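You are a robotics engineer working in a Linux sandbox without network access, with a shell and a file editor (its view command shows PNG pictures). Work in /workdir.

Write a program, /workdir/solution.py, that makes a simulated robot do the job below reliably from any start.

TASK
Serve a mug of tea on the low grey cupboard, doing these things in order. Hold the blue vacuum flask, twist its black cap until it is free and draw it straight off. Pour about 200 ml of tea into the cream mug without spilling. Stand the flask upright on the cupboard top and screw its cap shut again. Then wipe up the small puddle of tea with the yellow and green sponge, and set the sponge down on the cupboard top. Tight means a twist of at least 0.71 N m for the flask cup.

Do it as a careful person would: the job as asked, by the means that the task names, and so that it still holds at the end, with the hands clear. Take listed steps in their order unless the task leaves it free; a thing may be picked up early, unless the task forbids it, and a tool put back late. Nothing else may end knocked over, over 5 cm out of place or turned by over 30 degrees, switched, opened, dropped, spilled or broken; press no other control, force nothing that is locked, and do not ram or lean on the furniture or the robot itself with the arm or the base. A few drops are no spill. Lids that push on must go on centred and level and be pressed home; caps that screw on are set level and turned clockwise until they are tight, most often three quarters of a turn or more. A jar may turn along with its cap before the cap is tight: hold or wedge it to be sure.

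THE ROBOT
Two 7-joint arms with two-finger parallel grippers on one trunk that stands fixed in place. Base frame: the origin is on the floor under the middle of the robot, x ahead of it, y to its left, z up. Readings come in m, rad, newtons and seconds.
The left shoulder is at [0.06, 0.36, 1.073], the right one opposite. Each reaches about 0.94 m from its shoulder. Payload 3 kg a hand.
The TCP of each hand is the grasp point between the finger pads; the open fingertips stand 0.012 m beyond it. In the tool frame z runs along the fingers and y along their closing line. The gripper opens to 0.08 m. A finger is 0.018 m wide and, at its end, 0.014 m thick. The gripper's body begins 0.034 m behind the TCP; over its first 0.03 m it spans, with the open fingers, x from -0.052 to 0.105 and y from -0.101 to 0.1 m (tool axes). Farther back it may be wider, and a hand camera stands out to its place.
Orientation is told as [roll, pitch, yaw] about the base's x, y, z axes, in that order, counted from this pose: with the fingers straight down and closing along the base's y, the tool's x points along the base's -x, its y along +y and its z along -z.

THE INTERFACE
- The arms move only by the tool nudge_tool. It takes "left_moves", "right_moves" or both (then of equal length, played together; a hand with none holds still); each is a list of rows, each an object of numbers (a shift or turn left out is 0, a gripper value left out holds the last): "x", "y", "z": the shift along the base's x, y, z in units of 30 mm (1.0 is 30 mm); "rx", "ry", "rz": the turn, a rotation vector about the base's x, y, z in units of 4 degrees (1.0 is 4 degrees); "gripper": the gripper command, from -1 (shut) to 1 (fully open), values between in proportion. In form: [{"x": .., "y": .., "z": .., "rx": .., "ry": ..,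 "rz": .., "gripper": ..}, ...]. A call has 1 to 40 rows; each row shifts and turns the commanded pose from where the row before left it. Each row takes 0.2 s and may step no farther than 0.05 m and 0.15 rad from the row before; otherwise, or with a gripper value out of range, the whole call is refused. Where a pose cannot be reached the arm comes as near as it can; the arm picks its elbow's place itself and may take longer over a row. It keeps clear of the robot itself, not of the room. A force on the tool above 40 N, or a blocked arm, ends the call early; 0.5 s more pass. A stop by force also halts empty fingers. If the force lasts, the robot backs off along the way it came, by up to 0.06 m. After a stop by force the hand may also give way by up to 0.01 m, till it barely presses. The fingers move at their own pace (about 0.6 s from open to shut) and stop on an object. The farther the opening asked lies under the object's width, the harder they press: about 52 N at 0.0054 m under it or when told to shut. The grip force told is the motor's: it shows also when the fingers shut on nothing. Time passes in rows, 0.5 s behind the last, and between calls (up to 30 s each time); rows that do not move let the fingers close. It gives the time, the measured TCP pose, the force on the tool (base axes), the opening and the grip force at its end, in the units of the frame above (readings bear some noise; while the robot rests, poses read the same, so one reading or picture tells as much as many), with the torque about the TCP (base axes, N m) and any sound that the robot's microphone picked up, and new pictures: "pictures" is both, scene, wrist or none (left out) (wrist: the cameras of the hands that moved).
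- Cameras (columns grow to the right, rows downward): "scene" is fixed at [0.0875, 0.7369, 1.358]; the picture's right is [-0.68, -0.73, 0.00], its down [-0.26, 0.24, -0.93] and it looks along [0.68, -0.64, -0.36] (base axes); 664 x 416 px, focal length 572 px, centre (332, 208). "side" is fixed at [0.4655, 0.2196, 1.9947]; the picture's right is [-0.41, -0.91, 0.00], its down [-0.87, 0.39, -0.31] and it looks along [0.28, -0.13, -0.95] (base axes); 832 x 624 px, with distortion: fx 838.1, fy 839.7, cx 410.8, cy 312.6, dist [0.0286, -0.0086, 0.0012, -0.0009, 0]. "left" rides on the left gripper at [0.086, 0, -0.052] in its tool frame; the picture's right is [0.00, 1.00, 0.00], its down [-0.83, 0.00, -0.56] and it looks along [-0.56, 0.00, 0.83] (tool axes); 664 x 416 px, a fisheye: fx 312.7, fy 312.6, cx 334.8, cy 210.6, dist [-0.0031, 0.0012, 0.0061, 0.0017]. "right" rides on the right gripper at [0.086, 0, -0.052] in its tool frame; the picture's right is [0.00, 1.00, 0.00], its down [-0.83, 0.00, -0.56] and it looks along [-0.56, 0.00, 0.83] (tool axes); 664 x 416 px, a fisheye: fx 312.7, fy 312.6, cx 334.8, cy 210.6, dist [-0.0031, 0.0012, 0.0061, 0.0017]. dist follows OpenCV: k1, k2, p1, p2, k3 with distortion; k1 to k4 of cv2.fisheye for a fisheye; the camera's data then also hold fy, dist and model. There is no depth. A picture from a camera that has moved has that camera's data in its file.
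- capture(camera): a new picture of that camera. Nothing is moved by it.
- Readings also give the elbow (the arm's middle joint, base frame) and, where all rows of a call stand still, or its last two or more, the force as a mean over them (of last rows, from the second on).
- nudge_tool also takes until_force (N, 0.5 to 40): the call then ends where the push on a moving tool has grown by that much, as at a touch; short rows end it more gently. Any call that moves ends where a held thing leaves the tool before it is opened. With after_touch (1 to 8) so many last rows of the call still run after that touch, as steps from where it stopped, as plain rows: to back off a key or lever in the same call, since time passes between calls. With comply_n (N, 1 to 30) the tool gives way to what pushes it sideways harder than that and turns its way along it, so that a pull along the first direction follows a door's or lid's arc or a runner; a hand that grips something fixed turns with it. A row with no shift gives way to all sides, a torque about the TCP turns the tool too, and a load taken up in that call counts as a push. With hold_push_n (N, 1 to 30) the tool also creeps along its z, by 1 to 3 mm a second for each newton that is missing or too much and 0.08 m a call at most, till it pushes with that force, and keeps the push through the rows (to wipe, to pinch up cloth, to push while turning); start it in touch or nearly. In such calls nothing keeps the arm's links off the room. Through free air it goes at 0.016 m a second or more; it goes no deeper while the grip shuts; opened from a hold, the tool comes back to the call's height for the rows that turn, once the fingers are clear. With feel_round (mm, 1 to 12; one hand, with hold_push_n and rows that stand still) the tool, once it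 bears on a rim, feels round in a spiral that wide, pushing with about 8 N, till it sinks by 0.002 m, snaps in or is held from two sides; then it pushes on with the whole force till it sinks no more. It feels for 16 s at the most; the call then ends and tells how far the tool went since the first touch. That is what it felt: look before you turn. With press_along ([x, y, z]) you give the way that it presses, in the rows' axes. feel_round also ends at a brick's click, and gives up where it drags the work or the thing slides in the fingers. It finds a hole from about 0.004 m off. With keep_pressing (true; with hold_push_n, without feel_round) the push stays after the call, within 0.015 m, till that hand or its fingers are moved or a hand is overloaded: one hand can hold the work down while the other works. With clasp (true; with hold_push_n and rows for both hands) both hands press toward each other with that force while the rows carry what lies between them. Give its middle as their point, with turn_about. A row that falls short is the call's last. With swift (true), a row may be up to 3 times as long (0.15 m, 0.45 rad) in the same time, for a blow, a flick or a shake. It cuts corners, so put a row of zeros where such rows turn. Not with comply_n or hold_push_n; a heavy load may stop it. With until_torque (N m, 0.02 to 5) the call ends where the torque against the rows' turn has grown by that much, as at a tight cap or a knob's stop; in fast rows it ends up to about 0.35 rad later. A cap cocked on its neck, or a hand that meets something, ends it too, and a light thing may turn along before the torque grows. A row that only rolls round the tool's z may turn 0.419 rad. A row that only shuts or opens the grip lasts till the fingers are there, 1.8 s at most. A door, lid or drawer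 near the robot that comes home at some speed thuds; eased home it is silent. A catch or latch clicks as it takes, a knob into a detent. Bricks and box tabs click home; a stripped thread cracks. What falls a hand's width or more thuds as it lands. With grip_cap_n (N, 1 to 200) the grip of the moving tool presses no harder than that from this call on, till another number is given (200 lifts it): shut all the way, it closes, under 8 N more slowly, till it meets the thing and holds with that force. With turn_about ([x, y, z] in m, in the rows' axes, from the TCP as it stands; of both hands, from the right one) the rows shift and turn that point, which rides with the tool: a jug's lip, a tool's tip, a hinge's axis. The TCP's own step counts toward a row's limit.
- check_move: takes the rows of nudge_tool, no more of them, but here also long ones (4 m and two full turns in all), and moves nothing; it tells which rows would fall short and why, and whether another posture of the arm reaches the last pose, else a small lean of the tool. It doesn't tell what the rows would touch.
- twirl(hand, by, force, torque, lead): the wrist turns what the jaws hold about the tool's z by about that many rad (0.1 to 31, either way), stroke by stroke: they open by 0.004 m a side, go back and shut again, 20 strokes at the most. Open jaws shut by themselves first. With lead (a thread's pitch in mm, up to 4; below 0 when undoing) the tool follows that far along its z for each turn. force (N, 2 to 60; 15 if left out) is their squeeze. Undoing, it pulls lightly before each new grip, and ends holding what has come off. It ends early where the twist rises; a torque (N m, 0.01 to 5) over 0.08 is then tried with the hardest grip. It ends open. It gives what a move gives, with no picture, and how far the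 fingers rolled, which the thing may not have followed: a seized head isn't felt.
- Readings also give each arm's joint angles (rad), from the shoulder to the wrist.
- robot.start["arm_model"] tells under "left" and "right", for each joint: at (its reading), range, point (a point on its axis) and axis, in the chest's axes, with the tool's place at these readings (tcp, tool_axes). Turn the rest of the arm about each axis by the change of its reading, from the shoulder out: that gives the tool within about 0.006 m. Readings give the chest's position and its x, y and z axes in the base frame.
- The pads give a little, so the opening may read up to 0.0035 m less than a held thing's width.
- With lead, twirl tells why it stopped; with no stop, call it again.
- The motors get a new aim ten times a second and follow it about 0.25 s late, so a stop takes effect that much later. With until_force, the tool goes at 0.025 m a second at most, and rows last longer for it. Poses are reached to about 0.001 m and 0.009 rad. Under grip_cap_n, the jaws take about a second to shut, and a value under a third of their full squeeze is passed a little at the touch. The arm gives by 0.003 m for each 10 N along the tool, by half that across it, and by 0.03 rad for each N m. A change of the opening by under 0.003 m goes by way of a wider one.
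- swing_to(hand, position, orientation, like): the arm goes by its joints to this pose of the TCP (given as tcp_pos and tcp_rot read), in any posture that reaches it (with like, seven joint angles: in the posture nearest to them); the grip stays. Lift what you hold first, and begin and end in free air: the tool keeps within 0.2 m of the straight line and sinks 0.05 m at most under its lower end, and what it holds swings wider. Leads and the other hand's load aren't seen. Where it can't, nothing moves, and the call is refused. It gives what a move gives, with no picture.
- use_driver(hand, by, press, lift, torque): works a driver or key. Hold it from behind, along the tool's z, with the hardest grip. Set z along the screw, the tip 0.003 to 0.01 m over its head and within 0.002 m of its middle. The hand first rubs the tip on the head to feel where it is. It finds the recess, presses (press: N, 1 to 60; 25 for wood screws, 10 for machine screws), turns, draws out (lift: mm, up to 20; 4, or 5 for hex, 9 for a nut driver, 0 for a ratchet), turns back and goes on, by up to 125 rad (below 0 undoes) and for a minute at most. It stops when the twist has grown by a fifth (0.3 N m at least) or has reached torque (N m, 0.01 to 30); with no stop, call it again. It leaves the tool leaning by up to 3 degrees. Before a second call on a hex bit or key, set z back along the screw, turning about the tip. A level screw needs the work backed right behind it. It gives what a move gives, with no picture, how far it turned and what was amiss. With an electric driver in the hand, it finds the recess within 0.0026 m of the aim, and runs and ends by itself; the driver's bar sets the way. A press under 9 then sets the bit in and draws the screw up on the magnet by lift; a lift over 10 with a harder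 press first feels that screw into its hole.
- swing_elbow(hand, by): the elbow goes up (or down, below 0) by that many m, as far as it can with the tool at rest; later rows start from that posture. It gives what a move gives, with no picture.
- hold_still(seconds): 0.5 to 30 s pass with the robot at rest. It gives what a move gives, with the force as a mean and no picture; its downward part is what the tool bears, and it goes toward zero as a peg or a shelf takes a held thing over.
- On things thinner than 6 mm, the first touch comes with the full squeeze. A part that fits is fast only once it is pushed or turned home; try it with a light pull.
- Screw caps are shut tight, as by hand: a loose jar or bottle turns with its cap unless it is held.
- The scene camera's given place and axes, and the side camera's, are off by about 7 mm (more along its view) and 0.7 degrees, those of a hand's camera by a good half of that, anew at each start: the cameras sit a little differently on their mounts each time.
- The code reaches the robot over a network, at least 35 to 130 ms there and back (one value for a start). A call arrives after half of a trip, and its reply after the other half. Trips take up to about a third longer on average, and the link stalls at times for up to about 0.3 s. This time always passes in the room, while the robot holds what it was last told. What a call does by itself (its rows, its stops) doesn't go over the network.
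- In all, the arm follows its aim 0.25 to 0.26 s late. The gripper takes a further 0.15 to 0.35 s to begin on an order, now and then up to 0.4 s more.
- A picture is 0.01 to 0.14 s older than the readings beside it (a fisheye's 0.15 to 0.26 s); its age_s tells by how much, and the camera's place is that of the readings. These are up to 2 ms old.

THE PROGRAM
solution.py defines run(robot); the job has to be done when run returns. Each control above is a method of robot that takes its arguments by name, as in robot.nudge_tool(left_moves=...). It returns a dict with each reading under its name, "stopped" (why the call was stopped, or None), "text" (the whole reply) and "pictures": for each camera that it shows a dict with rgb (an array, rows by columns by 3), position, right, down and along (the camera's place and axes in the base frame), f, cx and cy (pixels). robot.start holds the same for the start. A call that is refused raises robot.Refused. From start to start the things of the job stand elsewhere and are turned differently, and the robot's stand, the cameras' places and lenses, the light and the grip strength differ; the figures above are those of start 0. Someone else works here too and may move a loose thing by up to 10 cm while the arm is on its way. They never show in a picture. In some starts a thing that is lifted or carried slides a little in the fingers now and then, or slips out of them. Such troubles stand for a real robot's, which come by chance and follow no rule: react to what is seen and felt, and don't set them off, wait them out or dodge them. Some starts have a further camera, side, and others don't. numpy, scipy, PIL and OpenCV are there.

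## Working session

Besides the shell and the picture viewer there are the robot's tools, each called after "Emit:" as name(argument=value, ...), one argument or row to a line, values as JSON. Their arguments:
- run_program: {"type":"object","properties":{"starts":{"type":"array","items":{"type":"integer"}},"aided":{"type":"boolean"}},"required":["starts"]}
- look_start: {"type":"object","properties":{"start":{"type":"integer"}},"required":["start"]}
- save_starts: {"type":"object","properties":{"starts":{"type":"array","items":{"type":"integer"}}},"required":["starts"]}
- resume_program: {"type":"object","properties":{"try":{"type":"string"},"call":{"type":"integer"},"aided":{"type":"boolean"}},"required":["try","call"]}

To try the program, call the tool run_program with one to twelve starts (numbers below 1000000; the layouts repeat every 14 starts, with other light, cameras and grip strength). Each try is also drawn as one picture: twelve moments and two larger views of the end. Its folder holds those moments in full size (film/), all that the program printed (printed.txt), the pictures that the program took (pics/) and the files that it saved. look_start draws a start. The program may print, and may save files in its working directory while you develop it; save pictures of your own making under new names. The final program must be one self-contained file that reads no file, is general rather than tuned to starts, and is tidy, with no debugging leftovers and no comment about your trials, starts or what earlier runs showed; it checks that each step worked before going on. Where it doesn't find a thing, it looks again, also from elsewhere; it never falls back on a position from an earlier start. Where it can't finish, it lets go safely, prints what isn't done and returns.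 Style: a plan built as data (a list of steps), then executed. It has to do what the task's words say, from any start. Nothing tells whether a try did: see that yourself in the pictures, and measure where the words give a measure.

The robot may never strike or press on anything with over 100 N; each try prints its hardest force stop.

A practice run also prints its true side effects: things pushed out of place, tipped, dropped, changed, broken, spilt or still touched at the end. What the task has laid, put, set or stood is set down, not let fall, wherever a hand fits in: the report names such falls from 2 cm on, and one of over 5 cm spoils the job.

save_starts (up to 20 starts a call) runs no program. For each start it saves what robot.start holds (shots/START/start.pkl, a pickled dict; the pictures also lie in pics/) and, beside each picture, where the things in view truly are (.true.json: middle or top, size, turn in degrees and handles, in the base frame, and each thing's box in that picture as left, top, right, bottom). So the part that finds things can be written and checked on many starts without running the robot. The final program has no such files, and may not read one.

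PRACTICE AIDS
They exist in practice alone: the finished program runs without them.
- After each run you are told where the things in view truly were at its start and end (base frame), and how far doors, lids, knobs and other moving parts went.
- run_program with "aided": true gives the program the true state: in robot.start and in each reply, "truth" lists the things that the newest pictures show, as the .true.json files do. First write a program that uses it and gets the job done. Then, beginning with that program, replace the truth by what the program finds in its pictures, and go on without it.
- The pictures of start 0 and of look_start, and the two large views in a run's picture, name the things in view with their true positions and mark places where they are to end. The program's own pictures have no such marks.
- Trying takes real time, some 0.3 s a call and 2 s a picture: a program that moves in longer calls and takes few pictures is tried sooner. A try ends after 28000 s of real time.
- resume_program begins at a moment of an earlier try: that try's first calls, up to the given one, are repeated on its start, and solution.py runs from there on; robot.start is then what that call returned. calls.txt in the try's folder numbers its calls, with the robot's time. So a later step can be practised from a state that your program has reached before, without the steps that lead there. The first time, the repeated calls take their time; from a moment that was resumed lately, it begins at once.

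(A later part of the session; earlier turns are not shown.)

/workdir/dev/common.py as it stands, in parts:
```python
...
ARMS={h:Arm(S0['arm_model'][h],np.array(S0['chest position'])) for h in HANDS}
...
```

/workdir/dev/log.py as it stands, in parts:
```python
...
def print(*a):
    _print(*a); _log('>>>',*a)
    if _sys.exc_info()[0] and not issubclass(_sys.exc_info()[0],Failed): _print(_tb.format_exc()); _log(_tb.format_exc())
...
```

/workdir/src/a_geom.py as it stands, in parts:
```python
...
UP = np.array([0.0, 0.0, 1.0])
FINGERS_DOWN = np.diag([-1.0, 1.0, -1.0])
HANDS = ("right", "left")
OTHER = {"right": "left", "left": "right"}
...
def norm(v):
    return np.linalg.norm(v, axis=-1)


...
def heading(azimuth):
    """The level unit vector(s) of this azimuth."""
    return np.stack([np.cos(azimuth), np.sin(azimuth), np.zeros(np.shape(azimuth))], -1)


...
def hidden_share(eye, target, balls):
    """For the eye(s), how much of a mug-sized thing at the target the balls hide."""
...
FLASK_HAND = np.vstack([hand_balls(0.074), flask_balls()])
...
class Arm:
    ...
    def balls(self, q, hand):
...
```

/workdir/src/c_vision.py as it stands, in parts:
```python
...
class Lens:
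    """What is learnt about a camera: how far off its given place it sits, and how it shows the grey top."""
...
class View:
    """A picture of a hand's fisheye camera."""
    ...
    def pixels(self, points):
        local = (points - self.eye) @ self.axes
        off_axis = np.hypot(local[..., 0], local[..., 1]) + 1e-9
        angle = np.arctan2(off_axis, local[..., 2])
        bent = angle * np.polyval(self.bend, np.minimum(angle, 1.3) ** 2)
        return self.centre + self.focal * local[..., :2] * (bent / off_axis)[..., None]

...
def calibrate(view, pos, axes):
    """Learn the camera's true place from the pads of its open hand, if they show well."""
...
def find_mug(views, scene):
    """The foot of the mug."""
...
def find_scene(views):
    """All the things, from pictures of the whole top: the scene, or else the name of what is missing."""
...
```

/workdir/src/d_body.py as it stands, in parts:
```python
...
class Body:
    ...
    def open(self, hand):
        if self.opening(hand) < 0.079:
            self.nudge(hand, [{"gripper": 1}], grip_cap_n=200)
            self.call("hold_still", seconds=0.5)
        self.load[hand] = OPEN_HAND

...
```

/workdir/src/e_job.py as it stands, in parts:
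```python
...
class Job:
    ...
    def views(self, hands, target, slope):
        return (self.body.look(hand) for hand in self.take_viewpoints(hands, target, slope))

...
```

```bash
cd /workdir; cat src/c_vision.py; cat src/d_body.py
```

```text
# ---------------------------------------------------------------- seeing
# A thing is found by laying the outline of its known shape over a map of its colour.
# Each finder tells where the thing matches best, and how well (1 is a crisp match).

PAD_OUTLINE = np.array([(1.1, 42.4, 15.5), (1.1, 54.1, 15.3), (1.1, 54.1, -0.5), (-16.9, 52.7, -1.8),
                        (-16.9, 43.8, -1.3), (-16.9, 43.7, 4.3), (-7.9, 40.0, 10.7)]) / 1000
SPONGE_GREEN = 0.007  # the thickness of its green layer
WALL_TINT = 0.009     # the strip of the top that takes on the wall's colour

# The matches that count as a find.
SURE_FLASK, SURE_FLASK_NEAR, SURE_MUG, SURE_MUG_FAR, SURE_SPONGE = 0.45, 0.25, 0.66, 0.3, 0.3


def ramp(values, low, high):
    return np.clip((values - low) / (high - low), 0, 1)


@dataclass
class Lens:
    """What is learnt about a camera: how far off its given place it sits, and how it shows the grey top."""
    shift: np.ndarray = field(default_factory=lambda: np.zeros(3))
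    known: bool = False
    grey: np.ndarray = None


class View:
    """A picture of a hand's fisheye camera."""

    def __init__(self, picture, lens):
        self.lens = lens
        self.axes = np.stack([picture[name] for name in ("right", "down", "along")], 1)
        self.given_place = np.array(picture["position"])
        self.focal = np.array([picture["f"], picture["fy"]])
        self.centre = np.array([picture["cx"], picture["cy"]])
        self.bend = np.r_[np.array(picture["dist"])[::-1], 1.0]
        self.logs = np.log(cv2.GaussianBlur(picture["rgb"].astype(np.float32), (0, 0), 0.8) + 8)
        if lens.grey is None:
            lens.grey = np.median(self.logs, (0, 1))

    @property
    def eye(self):
        return self.given_place + self.axes @ self.lens.shift

    def colour(self, name):
        """A map, from 0 to 1, of how well each pixel matches the colour."""
        red, green, blue = np.moveaxis(self.logs - self.lens.grey, -1, 0)
        warm = red - blue
        maps = {
            "blue": lambda: ramp(-warm, 0.1, 0.6),
            "bluish": lambda: 0.6 * ramp(-warm, 0.03, 0.2) + 0.4 * ramp(-warm, 0.2, 0.6),
            "green": lambda: ramp(green - np.maximum(red, blue), 0.06, 0.28),
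            "dark": lambda: ramp(-green, -0.1, 0.55),
            "light": lambda: ramp(green, -1.5, 1.5),
            "grey": lambda: 1 - ramp(warm, 0.015, 0.09),
            "cream": lambda: ramp(warm, 0.03, 0.16) * ramp(-warm, -0.5, -0.36) * ramp(green, -0.6, -0.35),
            "tea": lambda: ramp(warm, 0.1, 0.22) * ramp(-green, -0.1, 0.05) * ramp(green, -1.0, -0.8),
        }
        return maps[name]()

    def pixels(self, points):
        local = (points - self.eye) @ self.axes
        off_axis = np.hypot(local[..., 0], local[..., 1]) + 1e-9
        angle = np.arctan2(off_axis, local[..., 2])
        bent = angle * np.polyval(self.bend, np.minimum(angle, 1.3) ** 2)
        return self.centre + self.focal * local[..., :2] * (bent / off_axis)[..., None]

    def holds(self, pixels):
        size = np.array(self.logs.shape[1::-1])
        return ((pixels > 2) & (pixels < size - 3)).all(-1) & (norm((pixels - self.centre) / self.focal) < 1.02)

    @staticmethod
    def sample(image, pixels):
        flat = pixels.reshape(-1, 2)
        return ndimage.map_coordinates(image, flat.T[::-1], order=1, mode="nearest").reshape(pixels.shape[:-1])

    def at(self, image, points):
        """The image's values at these points; 0 where they are out of view."""
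        pixels = self.pixels(points)
        return self.sample(image, pixels) * self.holds(pixels)

    def contrast(self, image, points, outward):
        """For each outline of a batch, by how much the image is higher inside it than outside."""
        points, outward = (a.reshape(len(a), -1, 3) for a in np.broadcast_arrays(points, outward))
        pixels = self.pixels(points)
        step = unit(self.pixels(points + 1e-4 * outward) - pixels)
        rise = sum(weight * (self.sample(image, pixels - reach * step) - self.sample(image, pixels + reach * step))
                   for reach, weight in ((1, 0.7), (3, 0.3), (8, 0.15)))
        seen = self.holds(pixels)
        return (rise * seen).mean(1) / np.maximum(seen.mean(1), 0.6)

    def hidden(self, points, posts, margin):
        """Which points lie behind or in front of one of the upright cylinders."""
        hidden = np.zeros(points.shape[:-1], bool)
        for foot, radius, height in posts:
            for z in foot[2] + np.linspace(0, height, 2 + int(height / 0.012)):
                share = (z - self.eye[2]) / (points[..., 2:] - self.eye[2])
                hidden |= norm((self.eye + share * (points - self.eye) - foot)[..., :2]) < radius + margin
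        return hidden


def best_of(score, trials, count=1):
    """The trials (rows of parameters) that score best; score takes a batch of them."""
    scores = np.concatenate([score(part) for part in np.array_split(trials, len(trials) // 2000 + 1)])
    return trials[np.argsort(-scores)[:count]]


def climb(score, trials, spread, rounds=9):
    """Refine the best of the trials by a shrinking random search: the parameters and their score."""
    random = np.random.default_rng(0)
    best, spread = best_of(score, trials)[0], np.array(spread, float)
    for _ in range(rounds):
        near = best + spread * np.r_[np.zeros((1, len(best))), random.normal(size=(119, len(best)))]
        elite = best_of(score, near, 12)
        best, spread = elite[:4].mean(0), np.maximum(1.2 * elite.std(0), 0.45 * spread)
    return best, score(best[None])[0]


def around(centres, *offsets):
    """Each of the centres, with every combination of the offsets added."""
    steps = np.stack(grid(*offsets), 1)
    return (np.reshape(centres, (-1, 1, len(offsets))) + steps).reshape(-1, len(offsets))


def span(reach, step):
    return np.arange(-round(reach / step), round(reach / step) + 1) * step


def lifted(trials, height):
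    return np.c_[trials[:, :2], np.full(len(trials), height)]


def polygon_outline(eye, corners, count):
    """Points along the edges of convex polygons, with the way out of them as the eye sees it."""
    edge = np.roll(corners, -1, -2) - corners
    outward = unit(np.cross(edge, corners - eye))
    outward *= np.sign((outward * (corners - corners.mean(-2, keepdims=True))).sum(-1, keepdims=True))
    points = corners[..., None, :] + np.linspace(0.12, 0.88, count)[:, None] * edge[..., None, :]
    return points, outward[..., None, :]


def cylinder_outline(eye, foot, axis, radius, low, high, open_top=False):
    """The sides and the near edges of the ends (the far one of an open top) of a batch of cylinders."""
    foot, axis = (a[:, None] for a in np.broadcast_arrays(foot, axis))
    radial = eye - foot - ((eye - foot) * axis).sum(-1, keepdims=True) * axis
    toward, across = unit(radial), unit(np.cross(axis, radial))
    tangent = np.arccos(np.minimum(radius / norm(radial), 0.99))
    arc, rise = np.linspace(-0.85, 0.85, 12), np.linspace(0.05, 0.95, 12)
    top = np.pi + (np.pi - tangent) * arc if open_top else tangent * arc
    angle = np.hstack([np.repeat(tangent, 12, 1), np.repeat(-tangent, 12, 1), tangent * arc, top])[..., None]
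    height = low + (high - low) * np.r_[rise, rise, np.zeros(12), np.ones(12)][:, None]
    end = np.repeat([0, 0, -1, 1], 12)[:, None]
    normal = np.cos(angle) * toward + np.sin(angle) * across
    return foot + height * axis + radius * normal, np.where(end == 0, normal, end * axis)


def rectangle(middle, yaw, size):
    """The corners of a batch of level rectangles."""
    corners = np.array([(1, 1, 0), (-1, 1, 0), (-1, -1, 0), (1, -1, 0)]) * np.r_[size[:2], 0] / 2
    return middle[:, None] + corners @ turn(np.multiply.outer(-yaw, UP))


def calibrate(view, pos, axes):
    """Learn the camera's true place from the pads of its open hand, if they show well."""
    pads, dark = pos + np.stack([PAD_OUTLINE, PAD_OUTLINE * [1, -1, 1]]) @ axes.T, view.colour("dark")

    def score(shifts):
        return view.contrast(dark, *polygon_outline(view.eye, pads - (shifts @ view.axes.T)[:, None, None], 5))

    trials = around(np.zeros(3), span(0.012, 0.0015), span(0.015, 0.0015), span(0.021, 0.003))
    shift, match = climb(score, trials, [0.001, 0.001, 0.002])
    if match > 0.6:
        view.lens.shift, view.lens.known = shift, True


def learn_grey(view, points):
    pixels = view.pixels(points)
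    columns, rows = pixels[view.holds(pixels)].astype(int).T
    if len(rows) > 20:
        view.lens.grey = np.median(view.logs[rows, columns], 0)


def flask_score(views, colour, ends=True):
    """Scores rows of the flask's place (as if upright through its grip) and of its lean in x and y."""
    maps = [(view, view.colour(colour)) for view in views]

    def score(trials):
        axis = unit(lifted(trials[:, 3:], 1.0))
        feet, total = trials[:, :3] + FLASK_GRIP * (UP - axis), 0
        for view, blue in maps:
            outline = cylinder_outline(view.eye, feet, axis, FLASK_R, FOOT_TOP, SHOULDER)
            left, right, *rims = (view.contrast(blue, *(a[:, k:k + 12] for a in outline))
                                  for k in range(0, 48 if ends else 24, 12))
            total += (left + right + 2 * np.minimum(left, right) + sum(rims)) / (4 + ends)
        return total / len(maps) - 30 * norm(trials[:, 3:]) ** 2
    return score


def discover_flask(views):
    """The flask's foot, searched all over the space in front of the robot."""
    maps = [(view, cv2.blur(view.colour("blue"), (15, 15))) for view in views]
    heights = np.array([-0.035, 0.03, 0.08, 0.13, 0.18, 0.235])

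    def filled(trials):
        facing = [trials[:, :3] + FLASK_R * unit((view.eye - trials[:, :3]) * [1, 1, 0]) for view in views]
        return sum(view.at(blue, wall[:, None] + np.outer(heights, UP)) @ [-1, 1, 1, 1, 1, -1]
                   for (view, blue), wall in zip(maps, facing))

    everywhere = around([0.8, 0, 0.75, 0, 0], span(0.36, 0.018), span(0.63, 0.018), span(0.3, 0.02), 0, 0)
    trials = around(best_of(filled, everywhere, 30), *[span(0.012, 0.006)] * 3, 0, 0)
    found, match = climb(flask_score(views, "blue"), trials, [0.004, 0.004, 0.005, 0, 0])
    return found[:3], match


def find_flask(view, scene):
    """The flask's foot, seen from afar, wherever it stands on the top."""
    trials = np.pad(scene.spots(0.005).reshape(-1, 3), ((0, 0), (0, 2)))
    found, match = climb(flask_score([view], "blue"), trials, [0.003, 0.003, 0, 0, 0])
    return found[:3], match


def refine_flask(view, foot, rise=0.0):
    """The flask's foot, seen from just in front of it: near foot, and up to rise higher or lower."""
    trials = around([*foot, 0, 0], span(0.018, 0.0015), span(0.018, 0.0015), span(rise, 0.003), 0, 0)
    found, match = climb(flask_score([view], "bluish", rise > 0), trials, [0.001, 0.001, rise / 15, 0.008, 0.008])
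    return found[:3], match


def find_top(views, flask):
    """The middle and the yaw of the top on which the flask stands, from its back and side edges."""
    maps = [(view, view.colour("grey")) for view in views]

    def score(trials):
        corners = rectangle(lifted(trials, flask[2]), trials[:, 2], TOP_SIZE)
        return np.mean([view.contrast(grey, *(a[:, (0, 2, 3)] for a in polygon_outline(view.eye, corners, 12)))
                        for view, grey in maps], 0)

    trials = around([*flask[:2], 0], span(0.2, 0.016), span(0.4, 0.016), span(0.3, 0.075))
    (x, y, yaw), match = climb(score, trials, [0.01, 0.01, 0.04])
    return np.array([x, y, flask[2]]) + WALL_TINT * heading(yaw), yaw, match


def find_mug(views, scene):
    """The foot of the mug."""
    maps = [(view, view.colour("cream"), view.colour("light")) for view in views]
    rim = ring(MUG_R - 0.002, 24)

    def score(trials):
        feet, total = lifted(trials, scene.top[2]), 0
        for view, cream, light in maps:
            total += view.contrast(cream, *cylinder_outline(view.eye, feet, UP, MUG_R, 0, MUG_H, True))
            on, inside = (view.at(light, feet[:, None] + MUG_H * UP + share * rim) for share in (1, 0.84))
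            total += 0.7 * np.clip(10 * (on - inside), -1, 1).mean(1)
        return total / len(maps)

    found, match = climb(score, scene.spots(0.005).reshape(-1, 3)[:, :2], [0.003, 0.003], 6)
    return np.r_[found, scene.top[2]], match


def find_handle(view, scene):
    """The azimuth of the mug's handle: where a narrow cream loop stands out, or else where the view is blocked."""
    azimuths, arc = np.radians(np.arange(0, 360, 4.0)), np.linspace(-0.9, 1.1, 9)
    reach, height = MUG_R + 0.033 * np.cos(arc), 0.052 + 0.028 * np.sin(arc)
    loops = scene.mug + heading(azimuths)[:, None] * reach[:, None] + np.outer(height, UP)
    flank = 0.016 * heading(azimuths + np.pi / 2)[:, None]
    left, middle, right = (np.stack([view.at(view.logs[..., k], loops + side * flank) for k in range(3)], -1)
                           for side in (-1, 0, 1))
    stands_out = ramp(np.minimum(norm(middle - left), norm(middle - right)), 0.05, 0.2)
    blockers = [(scene.mug, MUG_R, MUG_H)] + [(scene.flask, FLASK_R, CAP_TOP)] * (scene.flask is not None)
    seen = (view.at(view.colour("cream"), loops) * stands_out - 0.35) * ~view.hidden(loops, blockers, 0.003)
    return azimuths[np.argmax(ndimage.gaussian_filter1d(seen.sum(1), 1, mode="wrap"))]


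def find_sponge(views, scene):
    """The middle and the yaw of the sponge."""
    maps = [(view, view.colour("green")) for view in views]
    height = scene.top[2] + SPONGE_SIZE[2]

    def filled(trials):
        points = lifted(trials, height)[:, None] + np.vstack([ring(0.012, 5), ring(0.03, 9)])
        return sum(view.at(green, points).mean(1) for view, green in maps)

    def score(trials):
        corners, total = rectangle(lifted(trials, height), trials[:, 2], SPONGE_SIZE), 0
        for view, green in maps:
            points, outward = polygon_outline(view.eye, corners, 8)
            total += view.contrast(green, points - SPONGE_GREEN * (outward[..., 2:] < 0) * UP, outward)
        return total / len(maps)

    likely = best_of(filled, scene.spots(0.008).reshape(-1, 3) * [1, 1, 0])
    trials = around(likely, span(0.02, 0.004), span(0.02, 0.004), np.radians(np.arange(0, 180, 10)))
    (x, y, yaw), match = climb(score, trials, [0.003, 0.003, 0.08])
    return np.array([x, y, scene.top[2]]), yaw, match


def find_puddle(views, scene):
    """Points all over the largest patch of tea on the top."""
    spots = scene.spots(0.003, 0.008)
    wet = np.any([(view.at(view.colour("tea"), spots) > 0.5) & ~view.hidden(spots, scene.posts(), 0.008)
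                  for view in views], 0)
    labels, _ = ndimage.label(ndimage.binary_opening(wet, np.ones((2, 2))))
    return spots[labels == 1 + np.argmax(np.bincount(labels[labels > 0] - 1, minlength=1))]


def find_scene(views):
    """All the things, from pictures of the whole top: the scene, or else the name of what is missing."""
    flask, match = discover_flask(views)
    if match < SURE_FLASK:
        return None, "flask"
    for view in views:
        learn_grey(view, flask + np.vstack([ring(radius, 24) for radius in (0.06, 0.09, 0.12)]))
    top, yaw, match = find_top(views, flask)
    if match < 0.1:
        return None, "cupboard"
    scene = Scene(top, yaw, flask)
    for view in views:
        learn_grey(view, scene.spots(0.02, 0.02))
    scene.mug, match = find_mug(views, scene)
    if match < SURE_MUG_FAR:
        return None, "mug"
    scene.sponge, scene.sponge_yaw, match = find_sponge(views, scene)
    if match < SURE_SPONGE:
        return None, "sponge"
    scene.puddle = find_puddle(views, scene)
    return (scene, None) if len(scene.puddle) > 50 else (None, "puddle")


def find_cap_slide(view, pos, axes):
    """How far the cap has slid out of the hand at this pose, from its rim against the blue flask below."""
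    slides = np.arange(-0.008, 0.03, 0.001)
    rim = CAP_R * heading(np.linspace(-0.4, 0.4, 9)) + np.outer(CAP_GRIP - CAP_RIM + slides, UP)[:, None]
    return slides[np.argmin(view.contrast(view.colour("blue"), pos + rim @ axes.T, axes[:, 2]))]


# ---------------------------------------------------------------- the robot

class Failed(Exception):
    """A step did not work."""


class Body:
    """The robot's controls, in poses, metres and newtons."""

    def __init__(self, robot):
        self.robot, self.now = robot, robot.start
        chest = np.array(self.now["chest position"])
        self.arms = {hand: Arm(self.now["arm_model"][hand], chest) for hand in HANDS}
        self.load = {hand: OPEN_HAND for hand in HANDS}
        self.lenses = {hand: Lens() for hand in HANDS}

    def call(self, control, **arguments):
        """Work a control; tells why the robot stopped, if it did."""
        self.now = getattr(self.robot, control)(**arguments)
        return self.now["stopped"]

    def nudge(self, hand, rows, **options):
        return self.call("nudge_tool", **{hand + "_moves": rows}, **options)

    def pose(self, hand):
        axes = Rotation.from_euler("xyz", self.now[hand + "_tcp_rot"]).as_matrix() @ FINGERS_DOWN
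        return np.array(self.now[hand + "_tcp_pos"]), axes

    def joints(self, hand):
        return np.array(self.now[hand + "_joint angles"])

    def opening(self, hand):
        return self.now[hand + "_grip_width"]

    def twist(self, hand):
        return self.now[hand + "_torque"][2]

    def balls(self, hand):
        return self.arms[hand].balls(self.joints(hand), self.load[hand])

    def force(self, hand, seconds=0.5):
        """The mean force on the resting hand."""
        self.call("hold_still", seconds=seconds)
        return np.array(self.now[hand + "_mean force"])

    def weigh(self, hand, seconds=1.0):
        return -self.force(hand, seconds)[2]

    def look(self, hand):
        self.call("hold_still", seconds=0.5)
        view = View(self.robot.capture(camera=hand)["pictures"][hand], self.lenses[hand])
        if not view.lens.known and self.opening(hand) > 0.079:
            calibrate(view, *self.pose(hand))
        return view

    def shut(self, hand, force=200):
        self.nudge(hand, [{"gripper": -1}], grip_cap_n=force)
        self.call("hold_still", seconds=0.5)

    def open(self, hand):
        if self.opening(hand) < 0.079:
            self.nudge(hand, [{"gripper": 1}], grip_cap_n=200)
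            self.call("hold_still", seconds=0.5)
        self.load[hand] = OPEN_HAND

    def follow(self, hand, pos, axes, step=0.02, swivel=0.07, start=None, **options):
        """Go through the poses, from the pose start if given; tells why the robot stopped, if it did."""
        pos = np.reshape(pos, (-1, 3))
        (last, last_axes), rows = start or self.pose(hand), []
        for goal, goal_axes in zip(pos, np.broadcast_to(axes, (len(pos), 3, 3))):
            shift, spin = goal - last, turn_between(last_axes, goal_axes)
            count = int(np.ceil(max(norm(shift) / step, norm(spin) / swivel, 1e-3)))
            row = np.r_[shift / 0.03, np.degrees(spin) / 4] / count
            rows += [dict(zip(("x", "y", "z", "rx", "ry", "rz"), row.tolist()))] * count
            last, last_axes = goal, goal_axes
        for first in range(0, len(rows), 40):
            stopped = self.nudge(hand, rows[first:first + 40], **options)
            if stopped:
                return stopped
        return None

    def move(self, hand, pos, axes, **options):
        """Like follow, where nothing should be met."""
        stopped = self.follow(hand, pos, axes, **options)
        if stopped or norm(self.pose(hand)[0] - np.reshape(pos, (-1, 3))[-1]) > 0.008:
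            raise Failed(f"the {hand} hand did not get there ({stopped or 'it fell short'})")

    def shift(self, hand, by=(0, 0, 0), spin=0.0, **options):
        """Shift the hand and turn it about the vertical; tells why the robot stopped, if it did."""
        pos, axes = self.pose(hand)
        share = np.linspace(0, 1, 2 + int(abs(spin)))[1:, None]
        return self.follow(hand, pos + share * by, turn(share * spin * UP) @ axes, **options)

    def wind_up(self, hand, stroke):
        """Turn the hand about the vertical so that its last joint has room for this stroke to the left."""
        arm, q = self.arms[hand], self.joints(hand)
        to_middle = (arm.low[6] + arm.high[6]) / 2 - q[6]
        self.shift(hand, spin=np.sign(arm.frames(q)[3][6, 2]) * to_middle - stroke / 2, swivel=0.14)

    def way(self, hand, goal, scene, stride=0.9):
        """Postures, a stride apart, that lead through free air to the posture goal; None if none do."""
        last, postures = self.joints(hand), []
        nodes = route(self.arms[hand], scene, self.load[hand], last, goal, self.balls(OTHER[hand]))
        for node in nodes or ():
            length = np.abs((node - last) * [1, 1.5, 1, 1.5, 0.8, 1, 0.5]).max()
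            if length > 0.02:
                postures += list(np.linspace(last, node, 2 + int(length / stride))[1:])
            last = node
        return postures if nodes else None

    def swing(self, hand, q):
        pos, axes = self.arms[hand].frames(q)[:2]
        with warnings.catch_warnings():
            warnings.simplefilter("ignore")  # a level hand has many equal sets of angles
            angles = Rotation.from_matrix(axes @ FINGERS_DOWN).as_euler("xyz")
        try:
            stopped = self.call("swing_to", hand=hand, position=pos.tolist(), orientation=angles.tolist(),
                                like=q.tolist())
        except self.robot.Refused:
            stopped = self.follow(hand, *self.arms[hand].frames(np.linspace(self.joints(hand), q, 12)[1:])[:2])
        if stopped:
            self.arms[hand].margin += 0.015
            raise Failed(f"the {hand} arm was stopped ({stopped})")

    def go(self, hand, goal, scene):
        """Bring the arm to the posture goal; tells whether there was a way."""
        way = self.way(hand, goal, scene)
        for q in way or ():
            self.swing(hand, q)
        return way is not None
```

```bash
cd /workdir; cat dev/log.py dev/shift.py dev/ed.py dev/brief.sh dev/p8.py dev/common.py; ls runs | tail -20; nproc
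```

```text
# ---- development harness: a log only
import time as _t, sys as _sys, pickle as _pk, traceback as _tb
np.set_printoptions(precision=3,suppress=True,linewidth=200)
TRUTH={}; LOG=open('log.txt','w'); _print=print
def _log(*a): _print(*a,file=LOG,flush=True)
def print(*a):
    _print(*a); _log('>>>',*a)
    if _sys.exc_info()[0] and not issubclass(_sys.exc_info()[0],Failed): _print(_tb.format_exc()); _log(_tb.format_exc())
def _upd(r):
    for t in r.get('truth',[]): TRUTH[t['name']]=t
def _mm(a): return str(np.round(np.asarray(a)*1000).astype(int))
def _true(n):
    if n not in TRUTH: return None
    c=np.r_[TRUTH[n]['centre'][:2],0.8]
    return c-0.019*heading(np.radians(TRUTH[n]['yaw'])) if n=='mug' else c
def _spy(name,thing):
    f=globals()[name]
    def g(*a,**k):
        r=f(*a,**k); t=_true(thing)
        _log('   ',name,r[0],'err',_mm(r[0]-t) if t is not None else '',*[f'{x:.2f}' for x in r[1:]]); return r
    globals()[name]=g
for _n,_th in (('discover_flask','vacuum flask'),('find_flask','vacuum flask'),('refine_flask','vacuum flask'),('find_mug','mug'),('find_sponge','sponge'),('find_top','none')): _spy(_n,_th)
def _spy2(name,show):
    f=globals()[name]
    def g(*a,**k):
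        t=_t.process_time(); r=f(*a,**k); _log('   ',name,show(r) if r is not None else None,f'{_t.process_time()-t:.1f}s'); return r
    globals()[name]=g
_spy2('find_handle',lambda r:f"{np.degrees(r):.0f} true {TRUTH.get('mug',{}).get('yaw')}")
_spy2('find_puddle',lambda r:f"{len(r)} {r.mean(0) if len(r) else ''}")
_spy2('find_cap_slide',lambda r:_mm(r))
_spy2('plan_station',lambda r:f"{r.holder} grasp az {np.degrees(azimuth_of(r.grasp.axes[0][:,2])):.0f} spot {r.spot} az {np.degrees(r.azimuth):.0f} cost {r.cost:.1f}")
class Spy:
    def __init__(s,robot):
        s._r=robot; s.start=robot.start; s.Refused=robot.Refused; s.n=0; s.last=robot.start; s.pics=[]; s.old={}; _upd(robot.start)
    def __getattr__(s,name):
        def f(**kw):
            s.n+=1
            try: r=getattr(s._r,name)(**kw)
            except s.Refused as e: _log(s.n,'REFUSED',name,e); raise
            _upd(r); fr=_sys._getframe(1)
            while fr and not isinstance(fr.f_locals.get('self'),Job): fr=fr.f_back
            who=fr.f_code.co_name if fr else ''
            if name=='capture':
                s.pics.append(dict(n=s.n,who=who,cam=kw['camera'],pic={k:v for k,v in r['pictures'][kw['camera']].items() if k!='rgb'},
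                    png=cv2.imencode('.png',r['pictures'][kw['camera']]['rgb'])[1],truth=dict(TRUTH),state={k:v for k,v in s.last.items() if k.startswith(('left_','right_'))}))
                return r
            s.last=r; out=f"{s.n} {r['time']:.0f}s {who[:12]} {name[:5]}"; shown=False
            for h in HANDS:
                R=Rotation.from_euler('xyz',r[h+'_tcp_rot']).as_matrix()@FINGERS_DOWN; p=np.array(r[h+'_tcp_pos'])
                if h+'_moves' in kw or kw.get('hand')==h or (name=='hold_still' and r[h+'_grip_width']<0.078 and (kw['seconds']>0.5 or 'cap' in who)):
                    shown=True
                    out+=f" {h[0]} {p} j{r[h+'_joint angles'][6]:.1f} w{r[h+'_grip_width']*1000:.1f} F{np.array(r.get(h+'_mean force',r[h+'_force']))} Tz{r[h+'_torque'][2]}"
                    if r[h+'_grip_width']<0.078 and TRUTH:
                        n='sponge' if r[h+'_grip_width']<0.06 else 'flask cup' if R[2,2]<-0.3 else 'vacuum flask'
                        if n in TRUTH: out+=f" {n[:7]}@{_mm((np.array(TRUTH[n]['centre'])-p)@R)} t{TRUTH[n].get('tilt')}"+(f" y{TRUTH[n].get('yaw')}" if n=='flask cup' else '')
            ex=[l for l in r['text'].split('\n') if not l.startswith(('left_','right_','chest','time','truth')) and 'joints allow' not in l]
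            for n in ('vacuum flask','mug','sponge'):
                if n in TRUTH:
                    c=np.array(TRUTH[n]['centre']); o=s.old.get(n,c); s.old[n]=c
                    held=any(r[h+'_grip_width']<0.078 and norm(np.array(r[h+'_tcp_pos'])-c)<0.09 for h in HANDS)
                    if norm(c-o)>0.003 and not held: out+=f' MOVED {n} {o}->{c}'; shown=True
            if shown or ex: _log(out,*[e[:70] for e in ex])
            return r
        return f
def _wrap(step):
    act=step.action
    def a(job): _log('==',step.what); act(job)
    step.action=a
for _s in PLAN+LET_GO: _wrap(_s)
_run=run
def run(robot):
    spy=Spy(robot); t0=_t.time()
    try: _run(spy)
    except Exception: _print(_tb.format_exc())
    _pk.dump(spy.pics,open('shots.pkl','wb')); _print('END calls',spy.n,'sim %.0fs real %.0fs'%(spy.last['time'],_t.time()-t0))

# ---- harness: put the program's own estimates off, as if a thing had been moved since it was seen
def _shifted(before,name,by):
    step=next(s for s in PLAN if s.what==before); act=step.action; done=[]
    def a(job):
        if not done:
            done.append(1); rng=np.random.default_rng(int(1e5*abs(job.scene.mug[0]))); sc=job.scene
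            for _ in range(200):
                new=getattr(sc,name)+by*heading(rng.uniform(0,7))
                others=[getattr(sc,n) for n in ('flask','mug','sponge') if n!=name]+[sc.puddle.mean(0)]
                if sc.inside(new)>0.05 and min(norm(new-o) for o in others)>0.125: break
            _log('SHIFTED',name,getattr(sc,name),new); setattr(sc,name,new)
        act(job)
    step.action=a
_shifted('hold the flask','flask',0.08); _shifted('bring the flask to the mug','mug',0.08); _shifted('take the sponge','sponge',0.07)
A='/workdir/src/a_geom.py'; B='/workdir/src/b_plan.py'; C='/workdir/src/c_vision.py'; D='/workdir/src/d_body.py'; E='/workdir/src/e_job.py'; F='/workdir/src/f_run.py'
def sub(path, old, new, count=1):
    s=open(path).read()
    assert s.count(old)>=1, (path, old)
    if count==1: assert s.count(old)==1, (path, old, s.count(old))
    open(path,'w').write(s.replace(old,new))
def between(path, a, b, new):
    s=open(path).read(); i=s.index(a); j=s.index(b,i)
    open(path,'w').write(s[:i]+new+s[j:])
#!/bin/sh
# the main events of the tries of one run
for d in /workdir/runs/$1_*; do echo "#### $(basename $d)"; grep -E "^>>>|plan_station|REFUSED|MOVED|twirl|out of reach|Traceback|blocked|sound|left the" $d/log.txt | cut -c1-${2:-210}; done
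exec(open('common.py').read())
rng=np.random.default_rng(int(sys.argv[1]))
for i in map(int,sys.argv[3:]):
  for k in range(int(sys.argv[2])):
    tr=true_scene(truth(i)); n=lambda s:np.r_[rng.normal(size=2)*s,0]
    tr=replace(tr,top=tr.top+n(.004),mug=tr.mug+n(.002),flask=tr.flask+n(.002))
    st=plan_station(tr,ARMS); arm=ARMS[st.holder]; cap=ARMS[OTHER[st.holder]]
    q=st.grasp.joints[0]
    p=plan_stand(tr,ARMS,st,q)
    if norm(tr.flask-st.spot)>0.016: q=p.joints[-1]
    tr=replace(tr,flask=st.spot); pour=plan_pour(arm,tr,q,tilts(arm,tr)[:10])
    sw=arm.balls(np.vstack([pour.carry.joints[::2],pour.tilt.joints[::2]]),FLASK_HAND).reshape(-1,4)
    moments=arm.balls(np.array([q,pour.carry.joints[9],pour.carry.joints[-4],pour.tilt.joints[6]]),FLASK_HAND)
    q0=cap_grasps(cap,tr,st.spot)[0].joints[-1]; T=tr.mug+0.055*UP; out=''
    t=time.process_time()
    for name,bl in (('all',moments),('first',moments[:1]),('last',moments[3:])):
        V=viewpoints(cap,tr if name!='last' else replace(tr,flask=None),CAP_HAND,q0,T,0.85,sw,list(bl))
        pos,ax=cap.frames(V[0])[:2]; eye=pos+ax@CAMERA_AT
        out+=f" | {name} d{norm(eye-T):.2f} s{np.arcsin((eye-T)[2]/norm(eye-T)):.2f} in{tr.inside(pos):.2f} "+' '.join(f'{hidden_share(eye,T,m):.1f}' for m in moments)
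    print(i,st.holder[0],st.spot[:2].round(2),out,f'{time.process_time()-t:.1f}s',flush=True)
import pickle,json,glob,sys,time
for f in sorted(glob.glob('/workdir/src/[a-z]_*.py')): exec(compile(open(f).read(),f,'exec'))
np.set_printoptions(precision=3,suppress=True,linewidth=180)
def truth(i):
    T={}
    for f in glob.glob(f'/workdir/shots/{i%14}/pics/*.true.json'):
        for t in json.load(open(f))['things']: T[t['name']]=t
    return T
S0=pickle.load(open('/workdir/shots/0/start.pkl','rb'))
ARMS={h:Arm(S0['arm_model'][h],np.array(S0['chest position'])) for h in HANDS}
def sponge_yaw(t):
    c=np.array(t['corners'])[:,:2]; e=[c[1]-c[0],c[2]-c[1]]; e=max(e,key=norm); return np.arctan2(e[1],e[0])
def true_scene(T):
    top=np.array(T['low cupboard top']['top'])+[0.005,0,0]
    f=lambda n:np.r_[T[n]['centre'][:2],0.8]
    return Scene(top,0.0,f('vacuum flask'),f('mug')-0.019*heading(np.radians(T['mug']['yaw'])),np.radians(T['mug']['yaw']),f('sponge'),sponge_yaw(T['sponge']),top+[-0.08,0.092,0]+np.vstack([ring(0.04,12),ring(0.02,6)])*[1.15,0.9,1])
020_start206
020_start208
020_start209
020_start211
020_start213
020_start218
020_start221
020_start224
020_start226
020_start228
020_start229
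020_start233
021_start213
022_start209
023_start238
023_start241
023_start243
023_start244
023_start246
023_start251
2
```

```bash
cd /workdir/runs; for d in 017_* 020_* 023_*; do s=${d#*start}; echo -n "$d L$((s%14)): "; awk '/== bring the flask/{p=1} /== stand the flask upright/{p=0} p&&/find_mug/{sub(/.*err/,""); printf "%s |",$0}' $d/log.txt | tr -s ' '; echo; done
```

```text
017_start151 L11:  [ 0 -2 0] 0.96 | [ 1 -3 0] 0.95 | [-78 73 0] 0.61 | [-98 306 0] 0.39 |
017_start4 L4:  [-2 -1 1] 0.85 | [-2 -2 1] 0.80 | [-119 131 1] 0.40 | [ 1 -3 1] 0.63 |
017_start5 L5:  [-4 4 0] 0.66 | [-5 4 0] 1.02 | [-4 4 0] 0.91 | [-5 3 0] 0.92 |
017_start6 L6:  [-1 -3 1] 1.08 | [-1 -4 1] 0.97 | [-1 -4 1] 0.93 | [-1 -4 1] 0.95 |
017_start7 L7:  [-5 3 1] 1.01 | [-4 2 1] 0.97 | [-4 2 1] 0.92 | [-4 2 1] 0.89 |
017_start9 L9:  [ 1 -3 -2] 1.19 | [ 2 -3 -2] 1.17 | [ 2 -3 -2] 1.01 | [ 1 -3 -2] 1.08 |
020_start206 L10:  [-6 4 0] 0.89 | [-6 5 0] 0.87 | [-6 4 0] 0.91 | [-4 3 0] 0.79 | [-5 3 0] 0.91 |
020_start208 L12:  [-4 -1 0] 1.04 | [-4 -1 0] 1.00 | [-3 -1 0] 0.95 | [-4 -2 0] 1.05 |
020_start209 L13:  [-1 3 1] 0.79 | [-147 -36 1] 0.49 | [ -6 166 1] 0.51 | [41 42 1] 0.32 |
020_start211 L1:  [ 0 -2 -3] 0.88 | [ 0 -2 -3] 0.85 | [ 0 -2 -3] 0.84 | [ 0 -1 -3] 0.80 |
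020_start213 L3:  [-6 1 -1] 0.72 | [-5 2 -1] 0.56 | [-29 -96 -1] 0.46 | [ -9 -102 -1] 0.60 |
020_start218 L8:  [-1 -2 0] 1.35 | [ 0 -3 0] 1.29 | [-2 -3 0] 1.08 | [-1 -3 0] 1.12 |
020_start221 L11:  [-1 0 -3] 0.97 | [-1 -1 -3] 1.02 | [-76 76 -3] 0.62 | [-96 312 -3] 0.40 |
020_start224 L0:  [ -23 -114 -4] 0.45 | [ 4 10 -4] 0.50 | [ 2 4 -4] 1.00 | [ 2 3 -4] 1.08 |
020_start226 L2:  [ 2 8 -1] 0.97 | [ 1 8 -1] 0.93 | [ 4 6 -1] 0.86 | [ 3 7 -1] 1.00 |
020_start228 L4:  [-3 0 0] 0.71 | [-3 0 0] 0.65 | [27 0 0] 0.38 | [ 0 -1 0] 0.49 |
020_start229 L5:  [-2 3 -1] 0.60 | [-1 3 -1] 1.00 | [-1 4 -1] 0.86 | [-2 3 -1] 0.87 |
020_start233 L9:  [ 1 -1 0] 1.32 | [ 1 -1 0] 1.32 | [ 1 -1 0] 1.17 | [ 1 -1 0] 1.19 |
023_start238 L0:  [ 9 82 -3] 0.40 | [32 16 -3] 0.53 | [-1 23 -3] 0.44 | [ 63 375 -3] 0.50 | [ 173 -333 -3] 0.41 | [ 56 -86 -3] 0.55 | [ 0 20 -3] 0.46 | [ 64 371 -3] 0.52 | [ 175 -334 -3] 0.41 | [ 57 -86 -3] 0.54 | [ 7 6 -3] 0.44 | [ 64 369 -3] 0.49 | [ 101 -237 -3] 0.43 | [ 58 -88 -3] 0.54 | [10 17 -3] 0.45 | [ 65 368 -3] 0.48 | [ 177 -332 -3] 0.41 | [ 60 -86 -3] 0.53 | [ 5 24 -3] 0.44 | [ 66 357 -3] 0.50 |
023_start241 L3:  [-1 -1 -1] 0.82 | [-1 -1 -1] 0.70 | [-1 -3 -1] 0.68 | [-2 -1 -1] 0.64 | [-43 -92 -1] 0.45 | [ -3 -105 -1] 0.56 |
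023_start243 L5:  [-2 0 -1] 0.76 | [-82 0 -1] 0.39 | [-114 -158 -1] 0.38 | [-47 28 -1] 0.49 | [-3 2 -1] 0.41 | [-46 30 -1] 0.48 | [-116 -154 -1] 0.39 | [-4 3 -1] 0.41 | [-3 1 -1] 0.38 | [-47 31 -1] 0.48 | [-3 1 -1] 0.42 | [-48 29 -1] 0.50 | [ -24 -161 -1] 0.38 |
023_start244 L6:  [ 1 3 -3] 0.98 | [ 1 0 -3] 1.04 | [ 0 3 -3] 1.19 | [ 0 3 -3] 1.08 | [ 0 3 -3] 1.04 | [ 0 3 -3] 1.05 |
023_start246 L8:  [ 0 0 -1] 1.38 | [-2 1 -1] 0.95 | [ 0 2 -1] 1.39 | [ 1 2 -1] 1.34 | [-1 2 -1] 1.13 | [ 0 2 -1] 1.15 |
023_start251 L13:  [-3 -1 1] 0.75 | [-3 1 1] 0.82 | [-3 -2 1] 0.76 | [-119 -9 1] 0.40 | [-55 41 1] 0.32 | [-212 -39 1] 0.34 |
```

```bash
cd /workdir/dev; cat shots.py | head -40; cat > m1.py <<'EOF'
exec(open('common.py').read())
# watch pictures: global and local matches, with and without a mask of the holder
def load(d):
    return pickle.load(open(d+'/shots.pkl','rb'))
def pose_of(st,h):
    return np.array(st[h+'_tcp_pos']), Rotation.from_euler('xyz',st[h+'_tcp_rot']).as_matrix()@FINGERS_DOWN
for d in sorted(glob.glob('/workdir/runs/017_*')+glob.glob('/workdir/runs/020_*')):
    P=load(d); lenses={h:Lens() for h in HANDS}; views=[]
    s=int(d.split('start')[1]); out=f'{s} L{s%14}:'
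    for p in P:
        pic=dict(p['pic'],rgb=cv2.imdecode(p['png'],1)); v=View(pic,lenses[p['cam']])
        if not v.lens.known and p['state'][p['cam']+'_grip_width']>0.079: calibrate(v,*pose_of(p['state'],p['cam']))
        if p['who']=='survey':
            views.append(v)
            if len(views)==2: scene,_=find_scene(views); views=[]
        if p['who']=='watch_mug':
            T=p['truth']['mug']; mug=np.r_[T['centre'][:2],0.8]-0.019*heading(np.radians(T['yaw']))
            scene.top[2]=0.8
            h=OTHER[p['cam']]; balls=ARMS[h].balls(np.array(p['state'][h+'_joint angles']),FLASK_HAND)
            f,m=find_mug([v],scene)
            mask=np.zeros(v.logs.shape[:2],np.uint8)
            for b in balls:
                dist=norm(b[:3]-v.eye)
                if (b[:3]-v.eye)@v.axes[:,2]>0.3*dist:
                    cv2.circle(mask,tuple(int(x) for x in v.pixels(b[:3])),int(v.focal[0]*np.arcsin(min(1,0.9*b[3]/dist))),1,-1)
            old=v.holds; v.holds=lambda px,old=old,mask=mask: old(px)&(ndimage.map_coordinates(mask,px.reshape(-1,2).T[::-1],order=0).reshape(px.shape[:-1])==0)
            f2,m2=find_mug([v],scene)
            out+=f' | h{hidden_share(v.eye,mug+0.05*UP,balls):.1f} {norm(f-mug)*1000:.0f} {m:.2f} / {norm(f2-mug)*1000:.0f} {m2:.2f}'
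    print(out,flush=True)
EOF
python m1.py
```

```text
exec(open('/workdir/dev/common.py').read())
def load(run):
    """the pictures of a try, as dicts with a View whose lens is calibrated as in the run"""
    P=pickle.load(open(f'/workdir/runs/{run}/shots.pkl','rb')); lenses={h:Lens() for h in HANDS}
    for p in P:
        p['pic']['rgb']=cv2.imdecode(p['png'],1); h=p['cam']; v=p['view']=View(p['pic'],lenses[h]); st=p['state']
        p['pose']=np.array(st[h+'_tcp_pos']),Rotation.from_euler('xyz',st[h+'_tcp_rot']).as_matrix()@FINGERS_DOWN
        if not v.lens.known and st[h+'_grip_width']>0.079: calibrate(v,*p['pose'])
    sc,_=find_scene([p['view'] for p in P[:2]])
    return P,sc
def save(name,ims,scale=1):
    im=np.hstack([i if i.ndim==3 else np.repeat((i*255).astype(np.uint8)[...,None],3,2) for i in ims])
    cv2.imwrite('/workdir/'+name,cv2.resize(im[...,::-1],None,fx=scale,fy=scale,interpolation=cv2.INTER_CUBIC))
151 L11: | h0.0 2 0.96 / 2 0.96 | h0.0 3 0.95 / 3 0.95 | h0.8 106 0.61 / 157 0.36 | h0.9 321 0.39 / 70 0.57
4 L4: | h0.0 2 0.85 / 2 0.85 | h0.0 3 0.80 / 3 0.80 | h0.2 177 0.40 / 3 0.47 | h0.1 4 0.63 / 3 0.69
5 L5: | h0.4 5 0.66 / 5 0.72 | h0.0 6 1.02 / 6 1.02 | h0.0 6 0.91 / 6 0.91 | h0.0 6 0.92 / 6 0.92
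6 L6: | h0.0 3 1.09 / 3 1.09 | h0.0 3 0.98 / 3 0.98 | h0.0 3 0.93 / 3 0.93 | h0.0 4 0.94 / 4 0.94
7 L7: | h0.1 5 1.01 / 4 0.98 | h0.0 4 0.97 / 4 0.97 | h0.0 4 0.92 / 4 0.92 | h0.0 4 0.90 / 4 0.90
9 L9: | h0.0 4 1.19 / 4 1.19 | h0.0 4 1.17 / 4 1.17 | h0.0 5 1.02 / 5 1.02 | h0.0 4 1.09 / 4 1.09
206 L10: | h0.0 7 0.89 / 7 0.89 | h0.0 8 0.87 / 8 0.87 | h0.0 7 0.91 / 7 0.91 | h0.0 5 0.79 / 5 0.79 | h0.0 6 0.91 / 6 0.91
208 L12: | h0.0 4 1.04 / 4 1.04 | h0.0 4 1.00 / 4 1.00 | h0.0 3 0.95 / 3 0.95 | h0.0 4 1.05 / 4 1.05
209 L13: | h0.0 1 0.79 / 1 0.79 | h0.6 152 0.49 / 2 0.48 | h1.0 165 0.51 / 171 0.42 | h0.6 58 0.32 / 14 0.40
211 L1: | h0.0 2 0.89 / 2 0.89 | h0.0 2 0.85 / 2 0.85 | h0.0 2 0.84 / 2 0.84 | h0.0 2 0.79 / 2 0.79
213 L3: | h0.0 7 0.72 / 7 0.72 | h0.2 7 0.56 / 7 0.65 | h1.0 97 0.48 / 185 0.30 | h1.0 101 0.60 / 106 0.45
218 L8: | h0.0 2 1.34 / 2 1.34 | h0.0 3 1.29 / 3 1.29 | h0.0 4 1.08 / 4 1.08 | h0.0 3 1.12 / 3 1.12
221 L11: | h0.0 3 0.98 / 3 0.98 | h0.0 2 1.02 / 2 1.02 | h0.8 108 0.62 / 164 0.39 | h0.9 324 0.40 / 74 0.40
224 L0: | h1.0 118 0.46 / 107 0.45 | h0.4 9 0.52 / 5 0.71 | h0.0 3 0.99 / 3 0.99 | h0.0 3 1.07 / 3 1.07
226 L2: | h0.0 9 0.96 / 9 0.96 | h0.0 9 0.92 / 9 0.92 | h0.0 8 0.85 / 8 0.85 | h0.0 9 0.99 / 9 0.99
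228 L4: | h0.0 3 0.71 / 3 0.71 | h0.0 3 0.65 / 3 0.65 | h0.2 27 0.38 / 169 0.44 | h0.1 1 0.49 / 2 0.53
229 L5: | h0.4 4 0.60 / 3 0.74 | h0.0 3 1.00 / 3 1.00 | h0.0 4 0.86 / 4 0.86 | h0.0 4 0.87 / 4 0.87
233 L9: | h0.0 2 1.32 / 2 1.32 | h0.0 2 1.32 / 2 1.32 | h0.0 1 1.17 / 1 1.17 | h0.0 2 1.19 / 2 1.19
```

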